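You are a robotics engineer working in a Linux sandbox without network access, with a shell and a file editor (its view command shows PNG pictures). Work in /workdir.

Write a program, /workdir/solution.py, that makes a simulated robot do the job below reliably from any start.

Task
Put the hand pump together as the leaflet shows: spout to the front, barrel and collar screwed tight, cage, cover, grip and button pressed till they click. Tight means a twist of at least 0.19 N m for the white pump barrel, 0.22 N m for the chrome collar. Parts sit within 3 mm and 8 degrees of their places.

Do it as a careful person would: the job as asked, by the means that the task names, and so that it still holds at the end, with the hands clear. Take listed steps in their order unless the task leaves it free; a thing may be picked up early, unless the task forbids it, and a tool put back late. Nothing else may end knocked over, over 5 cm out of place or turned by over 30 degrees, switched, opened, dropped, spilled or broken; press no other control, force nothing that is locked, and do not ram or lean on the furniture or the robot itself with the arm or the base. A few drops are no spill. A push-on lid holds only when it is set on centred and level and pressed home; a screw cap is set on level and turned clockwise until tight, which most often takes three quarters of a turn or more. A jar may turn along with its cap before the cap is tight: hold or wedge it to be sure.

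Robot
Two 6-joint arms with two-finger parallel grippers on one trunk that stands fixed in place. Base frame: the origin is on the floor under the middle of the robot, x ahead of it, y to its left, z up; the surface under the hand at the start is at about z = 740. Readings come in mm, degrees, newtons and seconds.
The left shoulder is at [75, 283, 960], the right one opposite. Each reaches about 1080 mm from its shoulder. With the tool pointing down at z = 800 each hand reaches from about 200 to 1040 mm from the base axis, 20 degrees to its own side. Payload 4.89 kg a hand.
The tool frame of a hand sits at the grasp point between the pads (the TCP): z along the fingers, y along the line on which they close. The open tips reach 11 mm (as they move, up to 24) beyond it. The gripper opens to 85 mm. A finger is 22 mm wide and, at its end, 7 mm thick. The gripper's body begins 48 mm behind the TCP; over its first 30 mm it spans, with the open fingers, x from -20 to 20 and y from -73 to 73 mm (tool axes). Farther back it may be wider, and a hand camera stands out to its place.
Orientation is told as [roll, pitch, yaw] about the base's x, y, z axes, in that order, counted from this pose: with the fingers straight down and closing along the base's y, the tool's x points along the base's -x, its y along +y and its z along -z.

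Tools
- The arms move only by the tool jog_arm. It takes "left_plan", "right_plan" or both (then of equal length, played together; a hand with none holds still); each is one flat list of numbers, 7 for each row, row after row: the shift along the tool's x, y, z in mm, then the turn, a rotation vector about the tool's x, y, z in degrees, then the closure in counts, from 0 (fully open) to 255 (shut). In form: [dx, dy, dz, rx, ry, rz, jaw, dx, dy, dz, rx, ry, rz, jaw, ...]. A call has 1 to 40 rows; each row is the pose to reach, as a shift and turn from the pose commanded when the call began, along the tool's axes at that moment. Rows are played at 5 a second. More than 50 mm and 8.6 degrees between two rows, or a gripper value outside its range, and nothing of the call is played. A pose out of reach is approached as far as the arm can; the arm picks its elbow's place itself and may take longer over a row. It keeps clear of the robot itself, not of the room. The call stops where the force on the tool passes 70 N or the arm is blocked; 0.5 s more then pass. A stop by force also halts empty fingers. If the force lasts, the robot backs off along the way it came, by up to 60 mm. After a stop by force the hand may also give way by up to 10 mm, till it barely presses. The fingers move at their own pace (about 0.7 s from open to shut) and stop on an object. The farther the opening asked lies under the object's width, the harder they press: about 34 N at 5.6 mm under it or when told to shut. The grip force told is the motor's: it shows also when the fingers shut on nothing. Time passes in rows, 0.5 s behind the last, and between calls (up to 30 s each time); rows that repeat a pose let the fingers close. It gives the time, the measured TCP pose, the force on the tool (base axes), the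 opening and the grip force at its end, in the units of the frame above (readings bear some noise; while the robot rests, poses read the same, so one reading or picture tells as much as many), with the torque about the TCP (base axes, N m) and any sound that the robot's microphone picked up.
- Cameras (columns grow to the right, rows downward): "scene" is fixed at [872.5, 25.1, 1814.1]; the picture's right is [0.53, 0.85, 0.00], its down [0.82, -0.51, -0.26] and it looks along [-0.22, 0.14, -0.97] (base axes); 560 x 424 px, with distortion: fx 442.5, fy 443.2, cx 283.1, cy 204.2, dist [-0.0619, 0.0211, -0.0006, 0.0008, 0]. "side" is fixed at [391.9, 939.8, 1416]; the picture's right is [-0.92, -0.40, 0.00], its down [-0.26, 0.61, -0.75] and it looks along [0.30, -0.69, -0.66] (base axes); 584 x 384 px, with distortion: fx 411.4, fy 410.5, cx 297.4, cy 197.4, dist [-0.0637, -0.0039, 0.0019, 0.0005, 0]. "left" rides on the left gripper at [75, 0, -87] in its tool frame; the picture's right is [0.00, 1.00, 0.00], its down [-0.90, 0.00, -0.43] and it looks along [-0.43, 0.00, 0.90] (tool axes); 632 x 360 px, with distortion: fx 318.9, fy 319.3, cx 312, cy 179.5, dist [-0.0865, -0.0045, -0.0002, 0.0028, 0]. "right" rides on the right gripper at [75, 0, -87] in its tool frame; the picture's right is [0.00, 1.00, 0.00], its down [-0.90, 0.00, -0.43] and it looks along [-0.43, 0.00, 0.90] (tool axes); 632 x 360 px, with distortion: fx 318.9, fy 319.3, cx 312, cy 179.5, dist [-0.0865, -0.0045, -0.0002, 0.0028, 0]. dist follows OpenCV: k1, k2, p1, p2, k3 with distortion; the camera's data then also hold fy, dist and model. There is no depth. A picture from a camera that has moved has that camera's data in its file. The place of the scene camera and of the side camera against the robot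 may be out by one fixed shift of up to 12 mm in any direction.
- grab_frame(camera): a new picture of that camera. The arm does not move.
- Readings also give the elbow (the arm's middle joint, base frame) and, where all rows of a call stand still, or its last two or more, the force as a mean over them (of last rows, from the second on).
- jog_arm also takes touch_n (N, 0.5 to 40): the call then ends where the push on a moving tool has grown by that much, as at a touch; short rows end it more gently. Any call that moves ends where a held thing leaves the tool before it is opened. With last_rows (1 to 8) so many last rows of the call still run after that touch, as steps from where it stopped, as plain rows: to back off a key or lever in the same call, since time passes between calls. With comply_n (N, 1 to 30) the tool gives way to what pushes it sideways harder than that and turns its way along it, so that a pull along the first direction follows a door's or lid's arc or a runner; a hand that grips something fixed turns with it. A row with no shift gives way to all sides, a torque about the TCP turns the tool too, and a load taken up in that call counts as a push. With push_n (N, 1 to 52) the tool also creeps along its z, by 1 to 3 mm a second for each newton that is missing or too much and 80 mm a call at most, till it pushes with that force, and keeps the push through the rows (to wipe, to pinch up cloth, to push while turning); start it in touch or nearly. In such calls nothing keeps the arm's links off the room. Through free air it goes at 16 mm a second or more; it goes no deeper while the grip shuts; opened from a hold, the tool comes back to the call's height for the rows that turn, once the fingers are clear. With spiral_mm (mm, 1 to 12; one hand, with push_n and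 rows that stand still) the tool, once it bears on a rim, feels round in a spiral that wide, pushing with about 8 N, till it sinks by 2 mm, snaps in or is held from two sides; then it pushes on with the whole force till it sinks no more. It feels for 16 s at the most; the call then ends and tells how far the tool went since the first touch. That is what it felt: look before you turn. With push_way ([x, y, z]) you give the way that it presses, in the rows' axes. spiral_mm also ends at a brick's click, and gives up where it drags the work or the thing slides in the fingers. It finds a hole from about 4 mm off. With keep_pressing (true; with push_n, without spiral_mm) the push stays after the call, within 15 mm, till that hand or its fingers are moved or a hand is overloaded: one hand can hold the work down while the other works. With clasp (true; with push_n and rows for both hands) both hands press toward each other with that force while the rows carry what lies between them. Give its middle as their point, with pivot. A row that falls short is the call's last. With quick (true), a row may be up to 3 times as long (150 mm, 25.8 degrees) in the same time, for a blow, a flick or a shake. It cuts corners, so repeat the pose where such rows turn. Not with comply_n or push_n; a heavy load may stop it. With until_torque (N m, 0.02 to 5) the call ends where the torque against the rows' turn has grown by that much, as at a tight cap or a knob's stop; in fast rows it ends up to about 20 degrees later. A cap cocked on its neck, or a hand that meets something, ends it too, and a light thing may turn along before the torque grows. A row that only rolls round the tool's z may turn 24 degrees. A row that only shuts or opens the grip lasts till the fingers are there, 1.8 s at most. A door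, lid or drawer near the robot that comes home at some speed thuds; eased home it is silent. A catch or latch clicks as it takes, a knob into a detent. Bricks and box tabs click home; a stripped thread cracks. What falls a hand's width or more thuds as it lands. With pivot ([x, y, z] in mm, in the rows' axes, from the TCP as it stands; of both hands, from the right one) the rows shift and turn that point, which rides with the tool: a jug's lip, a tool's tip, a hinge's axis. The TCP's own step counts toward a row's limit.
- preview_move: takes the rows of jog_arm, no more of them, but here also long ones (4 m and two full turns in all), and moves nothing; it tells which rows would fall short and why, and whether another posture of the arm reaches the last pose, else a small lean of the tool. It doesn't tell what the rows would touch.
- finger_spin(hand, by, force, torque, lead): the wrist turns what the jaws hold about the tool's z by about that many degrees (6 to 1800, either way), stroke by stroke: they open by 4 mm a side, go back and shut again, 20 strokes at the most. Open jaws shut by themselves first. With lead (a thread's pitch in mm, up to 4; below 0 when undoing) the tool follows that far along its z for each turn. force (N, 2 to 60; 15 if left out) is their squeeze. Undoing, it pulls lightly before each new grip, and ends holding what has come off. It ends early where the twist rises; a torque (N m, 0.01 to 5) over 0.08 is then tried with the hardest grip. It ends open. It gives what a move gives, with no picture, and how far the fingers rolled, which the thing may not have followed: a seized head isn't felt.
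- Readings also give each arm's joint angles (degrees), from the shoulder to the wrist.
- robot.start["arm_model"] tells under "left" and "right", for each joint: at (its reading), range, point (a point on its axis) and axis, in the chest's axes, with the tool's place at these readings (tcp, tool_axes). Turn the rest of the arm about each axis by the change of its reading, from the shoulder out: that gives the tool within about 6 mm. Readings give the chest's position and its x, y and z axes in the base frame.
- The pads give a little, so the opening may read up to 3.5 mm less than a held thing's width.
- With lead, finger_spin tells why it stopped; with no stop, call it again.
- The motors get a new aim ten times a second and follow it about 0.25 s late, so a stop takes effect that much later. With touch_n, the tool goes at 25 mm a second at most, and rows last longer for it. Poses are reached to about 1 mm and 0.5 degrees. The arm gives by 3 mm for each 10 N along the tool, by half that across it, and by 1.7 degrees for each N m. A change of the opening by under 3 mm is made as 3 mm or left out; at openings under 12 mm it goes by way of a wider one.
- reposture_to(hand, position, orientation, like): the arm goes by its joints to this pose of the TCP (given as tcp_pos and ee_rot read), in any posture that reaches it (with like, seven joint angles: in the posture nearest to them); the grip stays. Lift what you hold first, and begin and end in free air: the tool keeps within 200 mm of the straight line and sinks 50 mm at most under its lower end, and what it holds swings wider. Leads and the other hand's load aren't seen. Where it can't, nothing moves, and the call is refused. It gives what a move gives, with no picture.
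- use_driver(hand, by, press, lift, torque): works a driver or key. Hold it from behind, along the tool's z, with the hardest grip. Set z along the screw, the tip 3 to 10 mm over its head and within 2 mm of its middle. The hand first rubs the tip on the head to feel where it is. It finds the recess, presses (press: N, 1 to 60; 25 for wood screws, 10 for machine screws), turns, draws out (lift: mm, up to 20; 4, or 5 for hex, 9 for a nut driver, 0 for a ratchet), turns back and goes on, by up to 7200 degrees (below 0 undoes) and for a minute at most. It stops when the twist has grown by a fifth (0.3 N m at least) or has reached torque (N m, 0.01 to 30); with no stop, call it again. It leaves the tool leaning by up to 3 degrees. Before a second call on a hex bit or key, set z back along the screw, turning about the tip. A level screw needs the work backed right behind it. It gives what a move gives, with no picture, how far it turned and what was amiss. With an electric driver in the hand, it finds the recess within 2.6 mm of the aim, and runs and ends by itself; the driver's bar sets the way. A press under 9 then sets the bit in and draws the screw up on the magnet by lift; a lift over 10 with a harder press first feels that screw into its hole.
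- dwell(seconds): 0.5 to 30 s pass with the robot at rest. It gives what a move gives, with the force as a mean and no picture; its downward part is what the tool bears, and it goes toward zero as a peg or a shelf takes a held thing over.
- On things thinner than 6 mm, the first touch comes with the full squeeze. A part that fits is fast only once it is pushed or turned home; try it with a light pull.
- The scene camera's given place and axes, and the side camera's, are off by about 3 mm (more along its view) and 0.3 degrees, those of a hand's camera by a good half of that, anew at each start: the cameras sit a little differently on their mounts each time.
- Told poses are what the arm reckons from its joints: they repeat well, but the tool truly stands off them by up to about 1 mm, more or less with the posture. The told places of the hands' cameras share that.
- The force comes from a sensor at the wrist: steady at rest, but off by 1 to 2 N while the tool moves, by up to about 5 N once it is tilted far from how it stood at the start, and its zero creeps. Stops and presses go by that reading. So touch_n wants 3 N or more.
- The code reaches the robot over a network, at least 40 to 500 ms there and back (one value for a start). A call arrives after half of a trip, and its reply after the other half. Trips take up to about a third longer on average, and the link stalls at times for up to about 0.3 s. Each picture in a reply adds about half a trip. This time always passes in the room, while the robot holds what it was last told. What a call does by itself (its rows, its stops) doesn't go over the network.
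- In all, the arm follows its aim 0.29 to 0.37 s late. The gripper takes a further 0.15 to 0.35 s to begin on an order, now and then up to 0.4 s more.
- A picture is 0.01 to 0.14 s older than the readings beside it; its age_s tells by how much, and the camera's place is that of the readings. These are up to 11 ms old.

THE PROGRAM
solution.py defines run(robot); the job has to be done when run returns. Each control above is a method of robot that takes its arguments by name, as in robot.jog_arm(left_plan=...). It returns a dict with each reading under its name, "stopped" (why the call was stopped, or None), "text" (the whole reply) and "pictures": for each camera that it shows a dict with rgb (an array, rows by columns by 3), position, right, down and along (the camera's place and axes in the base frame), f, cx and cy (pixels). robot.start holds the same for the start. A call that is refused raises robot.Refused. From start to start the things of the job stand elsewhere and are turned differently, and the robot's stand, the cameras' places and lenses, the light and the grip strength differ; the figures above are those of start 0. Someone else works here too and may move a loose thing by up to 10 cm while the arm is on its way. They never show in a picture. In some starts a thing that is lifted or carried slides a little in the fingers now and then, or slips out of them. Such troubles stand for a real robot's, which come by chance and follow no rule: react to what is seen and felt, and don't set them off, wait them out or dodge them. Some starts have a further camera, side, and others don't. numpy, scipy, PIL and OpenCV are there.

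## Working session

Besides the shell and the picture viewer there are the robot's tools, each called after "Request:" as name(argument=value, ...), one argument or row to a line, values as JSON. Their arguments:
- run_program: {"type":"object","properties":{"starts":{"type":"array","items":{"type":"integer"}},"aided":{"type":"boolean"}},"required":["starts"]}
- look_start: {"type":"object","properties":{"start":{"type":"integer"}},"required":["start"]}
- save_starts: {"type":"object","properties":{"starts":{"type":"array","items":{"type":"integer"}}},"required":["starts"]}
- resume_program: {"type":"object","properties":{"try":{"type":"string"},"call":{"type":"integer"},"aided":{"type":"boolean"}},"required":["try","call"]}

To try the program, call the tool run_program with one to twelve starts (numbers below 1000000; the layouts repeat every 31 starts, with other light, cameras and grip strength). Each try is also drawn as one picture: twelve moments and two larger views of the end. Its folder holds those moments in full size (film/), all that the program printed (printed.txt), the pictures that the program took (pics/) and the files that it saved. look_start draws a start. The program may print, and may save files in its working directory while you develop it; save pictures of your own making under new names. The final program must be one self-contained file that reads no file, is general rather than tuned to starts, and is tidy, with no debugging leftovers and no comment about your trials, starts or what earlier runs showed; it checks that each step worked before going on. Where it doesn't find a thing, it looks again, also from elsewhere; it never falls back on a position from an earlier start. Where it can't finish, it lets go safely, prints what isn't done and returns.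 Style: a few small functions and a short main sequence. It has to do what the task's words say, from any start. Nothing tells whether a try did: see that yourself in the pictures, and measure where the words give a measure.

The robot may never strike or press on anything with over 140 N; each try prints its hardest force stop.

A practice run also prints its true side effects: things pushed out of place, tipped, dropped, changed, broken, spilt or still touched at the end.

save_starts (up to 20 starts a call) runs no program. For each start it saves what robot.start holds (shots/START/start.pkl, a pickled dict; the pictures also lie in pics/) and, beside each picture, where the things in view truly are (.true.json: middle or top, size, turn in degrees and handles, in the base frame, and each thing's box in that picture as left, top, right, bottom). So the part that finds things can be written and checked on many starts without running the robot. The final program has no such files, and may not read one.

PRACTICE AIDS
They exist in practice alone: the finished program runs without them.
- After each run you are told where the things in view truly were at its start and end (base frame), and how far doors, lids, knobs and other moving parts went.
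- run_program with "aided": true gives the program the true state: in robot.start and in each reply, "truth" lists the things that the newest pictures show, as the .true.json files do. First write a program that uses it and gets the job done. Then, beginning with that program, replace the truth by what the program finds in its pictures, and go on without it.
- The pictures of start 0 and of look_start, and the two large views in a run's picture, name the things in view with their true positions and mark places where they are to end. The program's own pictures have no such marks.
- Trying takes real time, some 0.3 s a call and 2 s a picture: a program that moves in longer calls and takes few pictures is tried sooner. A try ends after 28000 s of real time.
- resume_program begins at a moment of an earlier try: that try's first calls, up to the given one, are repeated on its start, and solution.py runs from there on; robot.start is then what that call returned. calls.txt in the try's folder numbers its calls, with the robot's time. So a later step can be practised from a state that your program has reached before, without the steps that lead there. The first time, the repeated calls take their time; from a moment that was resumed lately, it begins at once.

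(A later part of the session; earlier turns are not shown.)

```bash
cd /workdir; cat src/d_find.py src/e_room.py
```

```text
# ---------------------------------------------------------------- finding things

CELL = 2.0
AREA = np.stack(np.meshgrid(np.arange(480, 1200, CELL), np.arange(-420, 820, CELL), indexing="ij"), -1)


def share(views, points, colour):
    """The share of the views that show a colour at each point, and how many show the point."""
    labels = np.array([view.colours(points) for view in views])
    seen = np.sum(labels != UNSEEN, 0)
    return np.sum(labels == colour, 0) / np.maximum(seen, 1), seen


def level(xy, z):
    return np.concatenate([xy, np.broadcast_to(z, xy.shape[:-1])[..., None]], -1)


def patches(mask, least):
    """The cells of each connected patch of a map, largest first."""
    count, index = cv2.connectedComponents(mask.astype(np.uint8))
    sizes = np.bincount(index.ravel())
    return [index == i for i in np.argsort(-sizes) if i and sizes[i] * CELL ** 2 >= least]


def opened(mask, cells):
    return cv2.morphologyEx(mask.astype(np.uint8), cv2.MORPH_OPEN, np.ones((cells, cells))) > 0


def depth(mask):
    """How far each cell lies inside a region of the map."""
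    return CELL * cv2.distanceTransform(mask.astype(np.uint8), cv2.DIST_L2, 5)


def grown(mask, by):
    return depth(~mask) <= by


def peaks(scores, area, count):
    """The highest scores of a map that lie well apart, and their places."""
    for _ in range(count):
        _, score, _, (j, i) = cv2.minMaxLoc(scores)
        cv2.circle(scores, (j, i), 12, -1e4, -1)
        yield score, area[i, j]


def rectangle(cells):
    """The pose (on the table) and half sizes of the rectangle round some cells of the map."""
    middle, size, yaw = cv2.minAreaRect(AREA[cells].astype(np.float32))
    quarters = round(yaw / 90)
    return pose([*middle, TABLE], about("z", yaw - 90 * quarters)), np.roll(size, quarters) / 2


def find_boards(views):
    """The pose of the draining board, and the rectangles of the other boards."""
    teal = share(views, level(AREA, TABLE + 8), BOARD_COLOUR)[0] > 0.6
    boards = sorted(map(rectangle, patches(opened(teal, 4), 6000)), key=lambda r: abs(r[0][1, 3]) - 2 * r[1].min())
    if not boards or boards[0][1].min() < 100:
        raise Trouble("the draining board is not in sight")
    return fit(BOARD, boards[0][0], views, (20, 20, 0.01, 0.01, 0.01, 5), (6, 4, 3, 2)), boards[1:]


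def find_table(views):
    """The rectangle of the wooden table top."""
    points, votes, seen = level(AREA, TABLE), 0, 0
    for view in views:
        uv = view.project(points)
        labels = sample(view.seen, uv, cv2.INTER_NEAREST, UNSEEN)
        wooden = (labels == WOOD) & (sample(view.hue, uv)[..., 0] - view.camera.tint[0] > 0.41)
        votes, seen = votes + (wooden | (labels == BOARD_COLOUR)), seen + (labels != UNSEEN)
    top = cv2.morphologyEx(opened(votes > 0.6 * seen, 3).astype(np.uint8), cv2.MORPH_CLOSE, np.ones((3, 3)))
    return rectangle(patches(opened(top, 9), 1e4)[0])


def best_match(poses, inside, outside, views, colour):
    """How well each pose has the colour on its inside points and not on its outside points."""
    on, seen = share(views, carry(poses, np.vstack([inside, outside])), colour)
    on, seen, n = on ** 2, seen > 0, len(inside)
    return on[:, :n].sum(1) / (seen[:, :n].sum(1) + 0.05 * n) - on[:, n:].sum(1) / (seen[:, n:].sum(1) + 1)


def find_leaflet(views):
    face = [(0.7 * z, y, z) for y in np.linspace(-205, 205, 9) for z in (8, 25, 60, 110)]
    front = [(x, y, 0) for y in np.linspace(-205, 205, 12) for x in (-4, -12)]
    sides = [(x, y, 0) for x in (4, 20) for y in (215, 225)] + [(x, -y, 0) for x in (10, 40, 80) for y in (215, 225, 250)]
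    T = pose([870, 420, TABLE])
    for span, yaws in (((160, 260), range(-6, 7, 3)), ((12, 40), range(-4, 5, 2)), ((4, 8), (-1, 0, 1))):
        options = grid(np.linspace(-1, 1, 33) * span[0], np.linspace(-1, 1, 17) * span[1], yaws)
        poses = T @ pose(options * [1, 1, 0], about("z", options[:, 2]))
        T = poses[np.argmax(best_match(poses, face, front + sides, views, GREY))]
    return fit(LEAFLET, T, views, (6, 6, 0.01, 0.01, 0.01, 2), (8, 6, 4, 3, 2))


class Slices:
    """Level cuts through the room, coloured by what the views agree on; rests maps a height to the cells searched there."""

    def __init__(self, views, rests):
        x, y, long, wide = cv2.boundingRect(grown(np.any(list(rests.values()), 0), 50).astype(np.uint8))
        window = np.s_[y:y + wide, x:x + long]
        self.area, self.rests = AREA[window], {lift: cells[window] for lift, cells in rests.items() if cells.any()}
        self.labels = functools.cache(lambda z: np.array([view.colours(level(self.area, TABLE + z)) for view in views]))
        self.share = functools.cache(self.share)

    def share(self, colour, z):
        labels = self.labels(z)
        return ((np.sum(labels == colour, 0) + 0.03) / (np.sum(labels != UNSEEN, 0) + 0.1)).astype(np.float32) ** 2

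    def matches(self, shape, rotations, colour, count):
        """The poses at which the footprint of a shape fits the colour best, at the height where it is widest."""
        span = CELL * np.arange(-(shape.radius // CELL) - 4, shape.radius // CELL + 5)
        middle = foot_drop(shape, rotations[0]) + rotations[0, 2] @ shape.middle
        heights = np.arange(2 * middle - 1, 0, -3)
        cuts = shape.distance((grid(heights, span, span)[:, [1, 2, 0]] - middle * UP) @ rotations[0] + shape.middle)
        cuts = cuts.reshape(len(heights), len(span), -1).astype(np.float32)
        footprint, centre, options = cuts.min(0), (len(span) // 2,) * 2, []
        z = heights[np.argmax(np.sum(cuts[:, abs(footprint) < 1] < 1.5, 1))]
        for R in rotations:
            yaw = departure(pose(UP, R), pose(UP, rotations[0]))[5]
            turned = cv2.warpAffine(footprint, cv2.getRotationMatrix2D(centre, yaw, 1), footprint.shape, borderValue=9)
            inside, beside = turned < 0, abs(turned - 4) < 2
            kernel = (inside / inside.sum() - beside / beside.sum()).astype(np.float32)
            for lift, cells in self.rests.items():
                scores = cv2.filter2D(self.share(colour, 4 * round((z + lift) / 4)), -1, kernel) * cells
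                options += [(score, level(xy, TABLE + lift + middle), R) for score, xy in peaks(scores, self.area, count)]
        kept = []
        for score, place, R in sorted(options, key=lambda option: -option[0]):
            if score > 0.12 and all(norm(place - other) > 20 or np.trace(R.T @ held) < 1 for other, held in kept):
                kept.append((place, R))
        return [pose(place - R @ shape.middle, R) for place, R in kept[:count]]


def find_base(views, allowed):
    """The pose of the pump's base: where the views have edges on its block's outline and on the rims of its neck."""
    contrasts, cells = [view.contrast() for view in views], grid(*[CELL * np.arange(-40, 41)] * 2)
    scores = 0
    for z, shape in ((20, BLOCK), (50, NECK), (60, NECK), (64, NECK)):
        uvs = [view.project(level(AREA, TABLE + z)) for view in views]
        seen = sum(sample(view.seen, uv, cv2.INTER_NEAREST, UNSEEN) != UNSEEN for view, uv in zip(views, uvs))
        edges = sum(sample(contrast, uv) for contrast, uv in zip(contrasts, uvs)) / (seen + 0.3)
        away = abs(shape.distance(level(cells, z - 3))).reshape(81, 81)
        on, off = away < 1.2, abs(away - 5) < 1.2
        scores = scores + cv2.filter2D(edges.astype(np.float32), -1, (on / on.sum() - 0.7 * off / off.sum())) * allowed
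    found = []
    for _, xy in peaks(scores, AREA, 5):
        near = nearest(views, level(xy, TABLE))
        for yaw in (-5, 0, 5):
            T = fit(BASE, pose(level(xy, TABLE), about("z", yaw)), near, (10, 10, 0.01, 0.01, 0.01, 10), (6, 4, 3, 2))
            found.append((edge_support(BLOCK, T, near) + edge_support(NECK, T, near), T))
    score, T = max(found, key=lambda candidate: candidate[0])
    if score < 0.6:
        raise Trouble("the pump's base is not in sight")
    return T


def nearest(views, point, count=4):
    """The views that show the place round a point best."""
    around = point + grid((-20, 0, 20), (-20, 0, 20), (0, 20))
    worth = [np.mean(view.colours(around) != UNSEEN) ** 2 / view.scale(point) ** 2 for view in views]
    return [views[i] for i in np.argsort(worth)[::-1][:count] if worth[i] > 0] or views[:1]


def attitudes(part):
    """The ways in which a part can rest on a level top, as stacks of rotations that differ in yaw only."""
    yaws = about("z", np.arange(0, 360, 10.0 if part.shape.radius > 40 else 22.5))
    if part is SPOUT:
        return [yaws, yaws @ about("x", 180.0)]
    if part in (BALL, GASKET, SEAL):
        return [yaws[:1]]
    lying = yaws @ about("y", {BARREL: 99.0, PLUNGER: 94.7}.get(part, 90.0))
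    return [yaws[:1], lying] + [yaws[:1] @ about("x", 180.0)] * (part not in (BUTTON, PLUNGER))


def foot_drop(shape, R):
    """How far the lowest point of a turned shape lies under its origin."""
    return -np.min(shape.corners @ R[2])


def surroundings(shape, T, view):
    """Points that show just beside a shape, and farther round it."""
    eye = into(T, view.frame[:3, 3])
    span = np.linspace(-1, 1, 45) * (1.2 * shape.radius + 14)
    across = np.stack(np.meshgrid(span, span), -1).reshape(-1, 2) @ view.frame[:3, :2].T @ T[:3, :3]
    P = shape.middle + unit(shape.middle - eye) * shape.radius + across
    rim, near = shape.blocks(P, eye, -1.5), shape.blocks(P, eye, -5)
    return carry(T, P[near & ~rim]), carry(T, P[~near])


def faces(part, T, view):
    """The points of a part that show: those lit from above, those that mirror the ground, and those in a hollow."""
    (points, normals), eye = part.coloured.skin, into(T, view.frame[:3, 3])
    sight = unit(points - eye)
    facing = -np.sum(sight * normals, 1)
    shows = ~part.shape.blocks(points, eye) & (facing > np.linspace(0.1, 0.9, len(points)))
    out = sight + 2 * facing[:, None] * normals if part.shade is CHROME else normals
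    hollow, rise = part.shape.blocks(points + 0.3 * normals, points + 100 * out) & (part.shade is CHROME), out @ T[2, :3]
    return [carry(T, points[shows & kind]) for kind in (~hollow & (rise > 0.4), ~hollow & (rise < -0.3), hollow)]


def likeness(part, T, views):
    """How much a part at a pose looks like what the views show there: above 0 if it does."""
    on, beside, shades, bore = [], [], [], []
    for view in views:
        top, mirror, hollow = faces(part, T, view)
        near, far = surroundings(part.coloured, T, view)
        for tally, labels in ((on, view.colours(top)), (beside, view.colours(np.vstack([near, mirror])))):
            tally.append(labels[labels != UNSEEN] == part.colour)
        lit, far = top[view.colours(top) == part.colour], far[view.colours(far) <= WOOD]
        if len(lit) > 3 and len(far) > 3:
            ground = np.median(view.lightness(far) + 0.27 * (view.colours(far) == WOOD))
            shades.append(np.median(view.lightness(lit)) - ground)
            if part.shade is CHROME:
                bore += [sign * (view.lightness(P) < ground - 1.1) for sign, P in ((-1, top), (-1, mirror), (1, hollow))]
    on, beside, bore = (np.concatenate(tally + [np.zeros(5)]).mean() for tally in (on, beside, bore))
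    shade = np.median(shades) if shades else np.mean(part.shade)
    LOG[:] = edge_support(part.shape, T, views), on, beside, shade, bore
    return LOG[0] + on - beside + 2 * bore - max(part.shade[0] - shade, shade - part.shade[1], 0) - 0.8


LOG = [0, 0, 0, 0]


def candidates(parts, views, rests, count):
    """Poses at which the views may show the parts, with the weight of the evidence."""
    slices, found = Slices(views, rests), []
    for part in parts:
        for rotations in attitudes(part):
            for T in slices.matches(part.coloured, rotations, part.colour, count):
                near = nearest(views, carry(T, part.shape.middle))
                T = fit(part.shape, T, near, (4, 4, 2, 10, 10, 10), (7, 5, 3, 2, 2))
                length = len(part.shape.outline(into(T, near[0].frame[:3, 3]), 1.0)[0])
                found.append((likeness(part, T, near) * length ** 0.25 + 0.1 * (tilt(T) < 45), part, T))
    return found


def overlap(part, T, other, U):
    return other.shape.distance(into(U, carry(T, part.shape.skin[0]))).min() < -2


def assign(found, least):
    """Gives each part its best pose that no better candidate has taken."""
    chosen = {}
    for score, part, T in sorted(found, key=lambda option: -option[0]):
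        if score > least and part not in chosen and not any(overlap(part, T, *other) for other in chosen.items()):
            chosen[part] = T
    return chosen


def rested(part, xy, R, lift):
    """The pose of a turned part with its middle over a place and its lowest point on a top."""
    return pose(level(xy - R[:2] @ part.shape.middle, TABLE + lift + foot_drop(part.shape, R)), R)


def settle(part, T, views):
    """Refines the pose of a part, and lays it level on a top where it is nearly so."""
    free = fit(part.shape, T, views, (3, 3, 3, 10, 10, 10), (4, 3, 2, 2))
    off = min((tilt(free) - tilt(turns[0]) for turns in attitudes(part)), key=abs)
    T = nudge(free, np.r_[0, 0, 0, off * unit(np.cross(free[:3, 2], UP))], carry(free, part.shape.middle))
    low = T[2, 3] - foot_drop(part.shape, T[:3, :3]) - TABLE
    drop = min(low - np.array([0, 8, 16, 20]), key=abs) * (low < 24)
    T = fit(part.shape, shifted(T, -drop * UP), views, (2, 2, 0.01 if low < 24 else 2, 0.001, 0.001, 5), (3, 2))
    slight = np.radians(abs(off)) * part.shape.radius < 2.5 + 0.02 * part.shape.radius
    return T if slight or part is BALL or edge_support(part.shape, T, views) > 0.9 * edge_support(part.shape, free, views) else free


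def stances(part, T, lifts):
    """The ways in which a part may stand, lie or lean on some tops at about the place of a pose."""
    xy, turns = carry(T, part.shape.middle)[:2], list(about("z", [0.0, -3, 3, -6, 6]) @ T[:3, :3])
    if part is BARREL or part.shape.radius < 40:
        turns += list(np.concatenate(attitudes(part)))
    if part is not BALL and part.shape.height < 25:
        turns += list(about("z", np.arange(0, 360, 30.0)) @ about("y", 14.0 if part is GASKET else 25.0))
    return [rested(part, xy, R, lift) for R in turns for lift in lifts]


def examine(part, T, views, lifts):
    """How well close views show a part at about a pose, and its true pose there."""
    shifts, rough = grid(np.arange(-6, 6.1, 1.2), np.arange(-6, 6.1, 1.2), [0]), []
    for U in stances(part, T, lifts):
        scores = sum(view.overlay(part.shape, U, shifts) for view in views)
        U = shifted(U, shifts[scores.argmax()])
        rough.append((scores.max() / len(views) + likeness(part, U, views), U))
    options = [settle(part, U, views) for _, U in sorted(rough, key=lambda option: -option[0])[:8]] + [settle(part, T, views)]
    return max(((likeness(part, U, views) + 0.05 * (tilt(U) < 0.1), U) for U in options), key=lambda option: option[0])


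# ---------------------------------------------------------------- the room

class Room:
    """What stands where."""

    def __init__(self):
        self.base = self.board = self.leaflet = self.table = self.tops = None
        self.fixtures, self.parts, self.fitted = [], {}, []

    def furnish(self, views):
        """Finds the table and what stands on it besides the pump's parts."""
        board, others = find_boards(views)
        table, half = find_table(views)
        self.leaflet = find_leaflet(views)
        self.table = np.all(abs(into(table, level(AREA, TABLE))[..., :2]) < half + 2, -1)
        self.fixtures = [(Shape(box((half[0] + 5, half[0] + 200), (-900, 900), (0, 900))), table), (LEAFLET, self.leaflet)]
        for T, (x, y) in others:
            self.table &= ((AREA[..., 1] - T[1, 3]) * np.sign(board[1, 3] - T[1, 3]) > y + 3) | (abs(AREA[..., 0] - T[0, 3]) > x + 15)
            self.fixtures.append((Shape(box((-x, x), (-y, y), (0, 8)), box((20 - x, x - 20), (20 - y, y - 20), (8, 55))), T))
        if self.base is None:
            self.base, board = calibrate([BASE, BOARD], [find_base(views, self.table), board], views, (4, 3, 2, 2))
        self.board = board
        self.fixtures += [(BOARD, board)] + [(shape, board @ pose(at)) for shape, at in NESTS]
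        self.tops = 8 * sum(self.distance(level(AREA, TABLE + z), 1, PARTS) < 0 for z in (6, 14))

    def study(self, views):
        """Notes what stands where, from views of the whole table."""
        for view in views:
            view.label()
        self.furnish(views)
        views = [self.hide(view) for view in views]
        self.parts = {part: self.parts[part] for part in self.fitted}
        for count in (3, 6):
            self.parts.update(self.search([part for part in PARTS if part not in self.parts], views, self.table, count))

    def hide(self, view):
        """Leaves the leaflet and the pump out of a view's colours."""
        if self.base is not None:
            pump = [(NUT, self.base), (NECK, self.base)] + [(part.shape, self.parts[part]) for part in self.fitted]
            for shape, T in [(LEAFLET, self.leaflet)] + pump:
                view.seen[view.cover(shape, T, 3)] = UNSEEN
        return view

    def distance(self, P, horizon, without=()):
        """How far points are from the nearest thing, up to a horizon."""
        flat = P.reshape(-1, 3)
        nearest, low, high = np.minimum(flat[:, 2] - TABLE, horizon), flat.min(0), flat.max(0)
        things = self.fixtures + [(BASE, self.base)] * (self.base is not None)
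        for shape, T in things + [(part.shape, T) for part, T in self.parts.items() if part not in without]:
            corners = carry(T, shape.corners)
            least, most = corners.min(0) - horizon - 1, corners.max(0) + horizon + 1
            if np.all(least < high) and np.all(most > low):
                near = np.all((flat > least) & (flat < most), 1)
                nearest[near] = np.minimum(nearest[near], shape.distance(into(T, flat[near])))
        return nearest.reshape(P.shape[:-1])

    def search(self, parts, views, region, count, least=0.6):
        """The poses of those of the parts that the views show in a region, off the places of the others."""
        region = region & self.table
        for other, T in self.parts.items():
            if other not in parts:
                region[region] = other.shape.distance(into(T, level(AREA[region], carry(T, other.shape.middle)[2]))) > 2
        rests = {lift: region & grown(self.tops == lift, 12) for lift in (0, 8, 16)}
        return assign(candidates(parts, views, rests, count), least) if region.any() else {}

    def around(self, part, radius):
        return norm(AREA - carry(self.parts[part], part.coloured.middle)[:2]) < radius

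    def inspect(self, part, views):
        """Whether close views show a part about where it was; notes its pose if so."""
        lifts = np.unique(self.tops[self.around(part, part.shape.radius + 4)])
        guesses = [self.parts[part], *self.search([part], views, self.around(part, 25), 2).values()]
        score, T = max((examine(part, T, views, lifts) for T in guesses), key=lambda option: option[0])
        twin = {BUSH: BUTTON, BUTTON: BUSH}.get(part)
        if twin in self.loose() and examine(twin, T, views, lifts)[0] > max(score, 0.3):
            self.parts[part], self.parts[twin] = self.parts[twin], T
            return False
        if score > 0.25:
            self.parts[part] = T
        return score > 0.25

    def review(self, views):
        """Follows loose parts that the views show to have left their places."""
        for part in self.loose():
            T = self.parts[part]
            near = [view for view in views if np.all(view.colours(carry(T, part.shape.corners)) != UNSEEN)]
            if near and likeness(part, T, near) < -0.3:
                self.parts.update(self.search([part], views, self.around(part, 125), 3, 1.5))

    def loose(self):
        return [part for part in self.parts if part not in self.fitted]

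    def top(self, T):
        """The height over the table of the lowest top round a place."""
        return self.tops[norm(AREA - T[:2, 3]) < 40].min(initial=8)

    def home(self, part):
        """The pose of a part in the finished pump."""
        T = shifted(self.base, part.seat * UP)
        if part in (VALVE, COVER):
            T[:2, 3] = carry(self.parts[SPOUT], [SPOUT_SEAT, 0, 0])[:2]
        return T @ pose([0, 0, 0], about("z", 180.0 * (part is SPOUT)))

    def standoff(self, part):
        """How high a part stands over its place on the pump; infinite if it is elsewhere."""
        off = self.parts.get(part, np.eye(4))[:3, 3] - self.home(part)[:3, 3]
        return off[2] if norm(off[:2]) < 12 and off[2] > -10 else np.inf

    def threaded(self, part):
        return part.twist and self.standoff(part) < part.proud

    def drop(self, part):
        """Notes that a part has fallen onto the table from where it was."""
        self.parts[part] = rested(part, carry(self.parts[part], part.shape.middle)[:2], np.eye(3), 0)

    def entry(self, part):
        """The height of the top of the pump over which a part has to go."""
        home = self.home(part)
        under = [other for other in self.fitted if norm(self.parts[other][:2, 3] - home[:2, 3]) < 10]
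        return max([self.parts[other][2, 3] + other.shape.height for other in under] + [home[2, 3] + 8])

    def crowded(self, xy):
        """Whether the finished pump would leave the hand no room over some places."""
        spout = self.home(SPOUT)
        return SPOUT.shape.distance(into(spout, level(xy, spout[2, 3] + 10))) < 58

    def spots(self, part, arms):
        """Free level places that the arms reach, for setting a part down, best first."""
        taken = np.any([self.distance(level(AREA, TABLE + self.tops + z), 1, [part]) < 0.9 for z in (2, 12, 24)], 0)
        free = np.maximum(*[depth(self.table & ~taken & (self.tops == lift)) for lift in (0, 8)])
        worth = np.minimum(free - 0.6 * part.shape.radius, 45) - 1e3 * (free < 0.6 * part.shape.radius + 8)
        worth -= 1e3 * grown(self.crowded(AREA), 10)
        for arm in arms:
            worth -= np.abs(norm(AREA - arm.pan[:2]) - 680) ** 2 / 1200 + 1e3 * (norm(AREA - arm.pan[:2]) > 880)
        worth += np.minimum(self.distance(level(AREA, TABLE + 90), 90, [part]), 90) / 4
        found = peaks(worth, level(AREA, TABLE + self.tops), 8)
        return np.reshape([spot for score, spot in found if score > -500], (-1, 3))
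```

```bash
cd /workdir; cat src/f_arm.py src/g_plan.py
```

```text
# ---------------------------------------------------------------- the arms

OPEN = 85.0
HAND = np.array([(0, 0, -88, 44), (0, 0, -135, 45), (0, 0, -185, 48), (75, 0, -87, 32), (45, 0, -112, 32)], float)


@functools.cache
def finger_points(width):
    bodies = fingers(width).bodies
    return np.vstack([b.corners for b in bodies]
                     + [line for k, b in enumerate(bodies) for line, _ in b.outline(None, 5 if k < 2 else 18, ())])


class Arm:
    """An arm: aim is the pose it was told, tool the pose it reads, and load the part it holds with its pose in the tool."""

    def __init__(self, robot, side, room):
        self.robot, self.side, self.room, self.camera = robot, side, room, Camera()
        self.sign = 1 if side == "left" else -1
        self.pan = np.array([60.0, 420.0 * self.sign, robot.start["chest position"][2]])
        self.rest = pose([520, 540 * self.sign, 1060], DOWN)
        self.opening, self.load, self.clicked, self.other = OPEN, None, False, None
        self.read(robot.start)
        self.aim = self.tool

    def read(self, reply):
        rotation = Rotation.from_euler("xyz", reply[self.side + "_ee_rot"], degrees=True).as_matrix()
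        self.tool = pose(reply[self.side + "_tcp_pos"], rotation @ DOWN)
        self.width, self.stopped = reply[self.side + "_grip_width"], reply["stopped"] or ""
        self.clicked |= any(word in reply["text"].partition("heard:")[2].partition("\n")[0] for word in ("snap", "click"))

    def wrist(self, position, axis):
        """The direction from which the last joint counts, and the places of the wrist's three joints."""
        last = position - 242 * axis
        x, y = np.moveaxis((last - self.pan)[..., :2], -1, 0)
        heading = np.arctan2(y, x) + self.sign * np.arcsin(np.minimum(134 / np.hypot(x, y), 1))
        side = np.stack([-np.sin(heading), np.cos(heading), 0 * heading], -1)
        zero = unit(np.cross(side, axis))
        return zero, np.stack([last, last + 99.7 * zero, last + 99.7 * zero + 134 * self.sign * side], -2)

    def spin(self, T):
        """The angle of the last joint."""
        zero = self.wrist(T[..., :3, 3], T[..., :3, 2])[0]
        return np.degrees(np.arctan2(-np.sum(zero * T[..., :3, 1], -1), np.sum(zero * T[..., :3, 0], -1)))

    def reach(self, T):
        """How much reach is left at a pose; below 0 if the arm can't get there."""
        left = 812 - norm(self.wrist(T[..., :3, 3], T[..., :3, 2])[1][..., 2, :] - self.pan)
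        return np.where((abs(self.spin(T)) < 169) & (tilt(T) > 123), left, -1)

    def clearance(self, T, width, without=(), horizon=8):
        """How far the hand, the wrist and the load stay from the room at a stack of poses."""
        points = finger_points(round(width))
        if self.load:
            part, held = self.load
            points, without = np.vstack([points, carry(held, part.shape.skin[0][:120])]), [part]
        balls = np.concatenate([carry(T, HAND[:, :3]), self.wrist(T[..., :3, 3], T[..., :3, 2])[1]], -2)
        body = self.room.distance(balls, 62 + horizon, without) - np.r_[HAND[:, 3], 55, 55, 62]
        return np.minimum(self.room.distance(carry(T, points), horizon, without).min(-1), body.min(-1))

    def leg(self, a, b, fineness=1):
        """Poses a row apart from a to b, with the last joint turning the way that its range allows."""
        def between(t):
            position, axis = (np.outer(1 - t, a[:3, k]) + np.outer(t, b[:3, k]) for k in (3, 2))
            axis, spin = unit(axis), np.radians(np.interp(t, (0, 1), (self.spin(a), self.spin(b))))[:, None]
            zero = self.wrist(position, axis)[0]
            x = np.cos(spin) * zero + np.sin(spin) * np.cross(axis, zero)
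            return pose(position, np.stack([x, np.cross(axis, x), axis], -1))

        rough = Rotation.from_matrix(between(np.linspace(0, 1, 13))[:, :3, :3])
        turned = 12 * np.degrees((rough[1:] * rough[:-1].inv()).magnitude().max())
        rows = int(max(norm(b[:3, 3] - a[:3, 3]) / (18 if self.load else 46), turned / 7.8)) + 1
        return between(np.linspace(0, 1, rows * fineness + 1)[1:])

    def raised(self, T, height, pull):
        """A pose lifted to a height and drawn in toward the shoulder, as far as asked or as its reach needs."""
        inward = unit((self.pan - T[:3, 3]) * [1, 1, 0])
        options = shifted(T, UP * max(height - T[2, 3], 0) + np.outer(np.arange(pull, 300, 10), inward))
        return options[np.argmax(self.reach(options) > 3)]

    def route(self, goal, width):
        """The shortest way to a pose that keeps off the room: up, across and down."""
        hang = carry(self.load[1], self.load[0].shape.corners)[:, 2].max() if self.load else 0
        heights = TABLE + max(hang, 24) + np.arange(65 if self.load else 115, 330, 25)
        near = norm(goal[:2, 3] - self.aim[:2, 3]) < 45
        best, least = None, np.inf
        for back, height, pull in itertools.product((0, 70), [0] * bool(near) + list(heights), (0, 90)):
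            if back and best:
                break
            out, over = backed(self.aim, back), backed(goal, back)
            keys = [self.aim, out, self.raised(out, height, pull), self.raised(over, height, pull), over, goal]
            legs = [(a, b) for a, b in itertools.pairwise(keys) if not np.allclose(a, b)] or [(goal, goal)]
            path = np.concatenate([self.leg(a, b, 2 if self.load else 3) for a, b in legs])
            if len(path) < least and self.reach(path[3:]).min(initial=0) >= 0:
                gaps = self.clearance(path, width, horizon=16)
                cost = len(path) + np.sum(np.maximum(15 - gaps, 0) ** 2) / 6
                if cost < least and gaps.min() > min(gaps[0], 1.5) - 0.5:
                    best, least = legs, cost
        if best is None:
            raise Trouble(f"there is no free way for the {self.side} arm")
        return np.concatenate([rows for a, b in best for rows in (self.leg(a, b), b[None])] + [goal[None]])

    def play(self, path, **options):
        """Runs through poses until they end or the robot stops."""
        while len(path):
            steps = np.linalg.inv(self.aim) @ path[:40]
            turns = Rotation.from_matrix(steps[:, :3, :3]).as_rotvec(degrees=True)
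            count = max(1, np.argmin(np.append((norm(turns) < 170) & (norm(np.diff(turns, axis=0, prepend=0)) < 8.5), False)))
            rows = np.c_[steps[:count, :3, 3], turns[:count], np.full(count, np.clip((85.3 - self.opening) / 0.335, 0, 255))]
            self.read(self.robot.jog_arm(**{self.side + "_plan": rows.ravel().tolist()}, **options))
            self.follow(path[count - 1])
            if self.load and ("left the tool" in self.stopped or self.width < self.opening + 1.2):
                part, held = self.load
                self.room.parts[part], self.load = self.tool @ held, None
                if self.room.standoff(part) == np.inf:
                    self.room.drop(part)
                raise Trouble(f"the {part.name} slipped out of the fingers")
            path = path[:0] if self.stopped else path[count:]

    def follow(self, goal):
        """Keeps track of the pose that the arm was told, which its readings only scatter round."""
        if "row's line" in self.stopped:
            way = unit(goal[:3, 3] - self.aim[:3, 3])
            goal = pose(self.aim[:3, 3] + way * (way @ (self.tool[:3, 3] - self.aim[:3, 3])), goal[:3, :3])
        off = departure(self.tool, goal)
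        adrift = norm(off[:3]) > 2 or norm(off[3:]) > 2 or "now the measured" in self.stopped
        self.aim = self.tool if adrift else nudge(goal, off * (0 if self.stopped else 0.25), goal[:3, 3])

    def travel(self, goal, opening=None):
        """Goes to a pose through free air, once the other arm is out of the way."""
        if goal is not self.rest and norm(self.other.aim[:3, 3] - self.other.rest[:3, 3]) > 10:
            self.other.travel(self.other.rest)
        path = self.route(goal, self.width if opening is None else opening)
        self.opening = self.opening if opening is None else opening
        self.play(path)
        if self.stopped or norm(self.tool[:3, 3] - goal[:3, 3]) > 5:
            raise Trouble(f"the {self.side} arm did not get where it should: {self.stopped}")

    def slide(self, goal, touch=None, step=9.0):
        """Goes straight to a pose; with a touch force it feels its way, and slowly at the end."""
        way = departure(goal, self.aim)
        length = max(norm(way[:3]), 0.1)
        marks = np.r_[0:8:2.5, 10:length:step] if touch else np.r_[0, 0:length:min(15 if self.load else 30, 7 * length / (norm(way[3:]) + 0.1))]
        path = np.array([nudge(self.aim, way * (1 - mark / length), self.aim[:3, 3]) for mark in marks[marks < length][::-1]])
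        self.play(path, **({"touch_n": touch} if touch else {}))

    def feel(self, goal, least, touch=5, step=3.5):
        """Feels its way toward a pose; a touch more than the least distance short of it is made sure of."""
        for _ in range(3):
            before = self.tool
            self.slide(goal, touch, step)
            if norm(self.tool[:3, 3] - goal[:3, 3]) < least or norm(self.tool[:3, 3] - before[:3, 3]) < 1.5:
                break

    def grip(self, opening):
        self.opening = opening
        self.play(self.aim[None])

    def look(self):
        picture = self.robot.grab_frame(camera=self.side)["pictures"][self.side]
        return self.room.hide(View(picture, self.camera, self.tool, self.width))


# ---------------------------------------------------------------- planning

HOVER, LIFT = 50.0, 35.0


def vantage(arm, point, part, views=(), back=70):
    """A tool pose from which the camera sees a point well, and otherwise than the views so far; None if there is none."""
    options = grid(range(0, 360, 15), (0, 12, 24, 36, 46), (back, back + 30, back + 70))
    R = turn(np.outer(options[:, 1], np.cross(unit((point - arm.pan) * [1, 1, 0]), UP))) @ about("z", options[:, 0]) @ DOWN
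    T = pose(point - options[:, 2:] * R[:, :, 2], R)
    eyes = carry(T, CAMERA[None, :3, 3])[:, 0]
    cost = abs(arm.spin(T) - arm.spin(arm.aim)) / 120 + abs(arm.spin(T)) / 300 + options[:, 1] / 30 + options[:, 2] / 50
    cost += np.maximum(angle(eyes - point, UP) - 35, 0) / 10
    for view in views:
        cost += np.maximum(43 - angle(eyes - point, view.frame[:3, 3] - point), 0) / 6
    sights = point + np.linspace(0.15, 0.8, 14)[:, None, None] * (eyes - point)
    cost += np.maximum(12 - arm.room.distance(sights, 12, [part]).min(0), 0) / 4
    cost[(arm.reach(T) < 8) | (arm.clearance(T, OPEN, horizon=20) < 18)] = np.inf
    return T[cost.argmin()] if cost.min() < np.inf else None


def grasp_poses(part, lean, height, aside, deep):
    """Tool poses in a part's frame that take its axis at a height, so far beside the pads' middle and behind their tips."""
    R = about("y", lean) @ DOWN
    return pose(np.outer(height, UP) - aside[:, None] * R[:, :, 0] + (deep - tip_reach(part.width))[:, None] * R[:, :, 2], R)


def wall_grasps():
    """The soft gasket is pinched by its wall with a corner of the pads, since their whole width could wedge in it."""
    lean = np.array([-20.0, 20, -30, 30])
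    side, none = np.sign(lean), np.zeros(4)
    G = shifted(grasp_poses(GASKET, lean, none + GASKET.tips, -11 * side, none), np.c_[4 * side, none + GASKET_WALL, none])
    return G, 1 - abs(lean) / 200


def fitting_grasps(part):
    """The grasps along its axis with which a part goes onto the pump, and their merits."""
    if part is GASKET:
        return wall_grasps()
    higher, aside = grid((0, 1.2, 2.5, 4, 7), (0, -3.5, 3.5, -7, 7)).T
    higher, aside = (values[part.tips + higher < part.hold[1] - 2] for values in (higher, aside))
    return grasp_poses(part, 0 * aside, part.tips + higher, aside, 0 * aside), 1 - 0.1 * higher - 0.05 * abs(aside)


@functools.cache
def moving_grasps(part):
    """Grasps from all sides that hold a part well enough to move it, and their merits."""
    if part is GASKET:
        return wall_grasps()
    low, high = part.hold
    heights = np.linspace(low, high, 2 + int((high - low) / 14) + 1)[1:-1]
    options = grid(np.arange(-180, 180, 7.5), heights, (-8, -4, 0, 4, 8), (0.5, 1.5, 2.5, 3.5, 4.5, 6, 8, 10, 13, 17))
    G = grasp_poses(part, *options.T)
    line = carry(np.linalg.inv(G), np.outer(np.linspace(low, high, 25)[1::2], UP))
    inside = np.minimum(11 - abs(line[..., 0]), tip_reach(part.width) - line[..., 2])
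    merit = np.minimum(np.clip(inside / 3.5, 0, 1).mean(1) * (high - low) / min(high - low, 14), 1)
    merit -= abs(options[:, 1] - part.shape.middle[2]) / 200 + abs(options[:, 2]) / 150
    G, merit = G[merit > 0.15], merit[merit > 0.15]
    free = part.shape.distance(carry(G, finger_points(round(part.width + 4))[::2])).min(1) > 0.5
    return G[free], merit[free]


def ease(arm, part, T, opening):
    """How easily the hand gets to a stack of poses and away again: 0 at best."""
    around = np.stack([T, backed(T, 3), backed(T, 20), backed(T, HOVER), shifted(T, LIFT * UP)])
    reach = arm.reach(around).min(0)
    score = np.full(len(T), -np.inf)
    if np.any(reach > 6):
        T, around, reach, within = T[reach > 6], around[:, reach > 6], reach[reach > 6], reach > 6
        gaps = arm.clearance(around, opening, [part], 4)
        score[within] = np.where(gaps.min(0) < 0.1, -np.inf, -0.2 * np.maximum(3 - gaps[1:].min(0), 0))
        score[within] -= (180 - tilt(T)) / 120 + abs(arm.spin(T)) / 900 + np.maximum(25 - reach, 0) / 100
    return score


def opening_for(part):
    return part.width + 11


def plan(arm, part, grasps, places, worth):
    """The best way to take a part from where it lies to one of the places.

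    Gives the grasp for taking it, the same grasp as it counts at the place (a round part may turn), and the place.
    """
    G, merit = grasps
    tips = grid((-11, 11), (-part.width / 2 - 7, part.width / 2 + 7), [tip_reach(part.width)])
    floor = TABLE + 8 * ((places[0, 2, 3] - foot_drop(part.shape, places[0, :3, :3]) - TABLE + 1) // 8)
    if part is not SPOUT:
        usable = (tilt(places[0] @ G) > 124) & (carry(places[0] @ G, tips)[..., 2].min(1) > floor + 0.2)
        G, merit = G[usable], merit[usable]
    T, rolls = arm.room.parts[part], pose([0, 0, 0], about("z", np.arange(0, 360, 15.0)))
    turned = (rolls[:, None] @ G).reshape(-1, 4, 4)
    there, tools = turned if part is SPOUT else np.tile(G, (len(rolls), 1, 1)), T @ turned
    merit = np.tile(merit, len(rolls))
    rough = merit - (360 - tilt(tools) - tilt(places[0] @ there)) / 120 + np.random.default_rng(0).uniform(0, 0.25, len(merit))
    rough[(arm.reach(tools) < 8) | (tilt(places[0] @ there) < 124)] = -np.inf
    rough[carry(tools, tips)[..., 2].min(1) < TABLE + arm.room.top(T)] = -np.inf
    order = np.argsort(-rough)[:np.sum(rough > -np.inf)]
    best = (-np.inf, None)
    for batch in np.split(order[:2400], range(300, min(len(order), 2400), 300)):
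        if len(batch) and best[1] is None:
            score = merit[batch] + ease(arm, part, tools[batch], opening_for(part))
            score[part.shape.distance(carry(turned[batch], finger_points(round(opening_for(part))))).min(1) < 2.5] = -np.inf
            for k in np.argsort(-score)[:24]:
                if score[k] > best[0]:
                    total = score[k] + worth + ease(arm, part, places @ there[batch[k]], opening_for(part))
                    if total.max() > best[0]:
                        best = (total.max(), (turned[batch[k]], there[batch[k]], places[total.argmax()]))
    return best


def resting_places(part, spots, upright, shoulder):
    """Stacks of poses for a part at the spots, upright or lying with its top toward a shoulder, and their worth."""
    yaws = np.arange(0, 360, 30.0) if upright else np.arange(-100, 101, 25.0)
    toward = np.degrees(np.arctan2(*(shoulder - spots)[:, 1::-1].T))
    worth = -np.add.outer(0.03 * np.arange(len(spots)), abs(yaws) / 300 * (not upright)).ravel()
    lying = {BARREL: 99.0, PLUNGER: 94.7}.get(part, 90.0)
    for R in [np.eye(3)] if upright else [about("y", lying), about("z", 180.0) @ about("y", -lying)]:
        turns = about("z", np.add.outer(toward, yaws)) @ R
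        for fall in (0,) if upright else (0, 5):
            middle = spots[:, None] + UP * (foot_drop(part.shape, R) + R[2] @ part.shape.middle + fall)
            yield pose(middle - turns @ part.shape.middle, turns).reshape(-1, 4, 4), worth - fall / 20


def plan_move(arms, part):
    """How to bring a part upright into the left arm's reach, or else a step nearer to that: arm, grasps and place."""
    for upright in (True, False):
        for arm in arms:
            if norm(arm.room.parts[part][:2, 3] - arm.pan[:2]) < 1120:
                spots = arm.room.spots(part, {arms[0], arm})
                options = [plan(arm, part, moving_grasps(part), *places)
                           for places in resting_places(part, spots, upright, arms[0].pan) if len(spots)]
                yield from [(score - 2 * (not upright), arm, way) for score, way in options if way]
```

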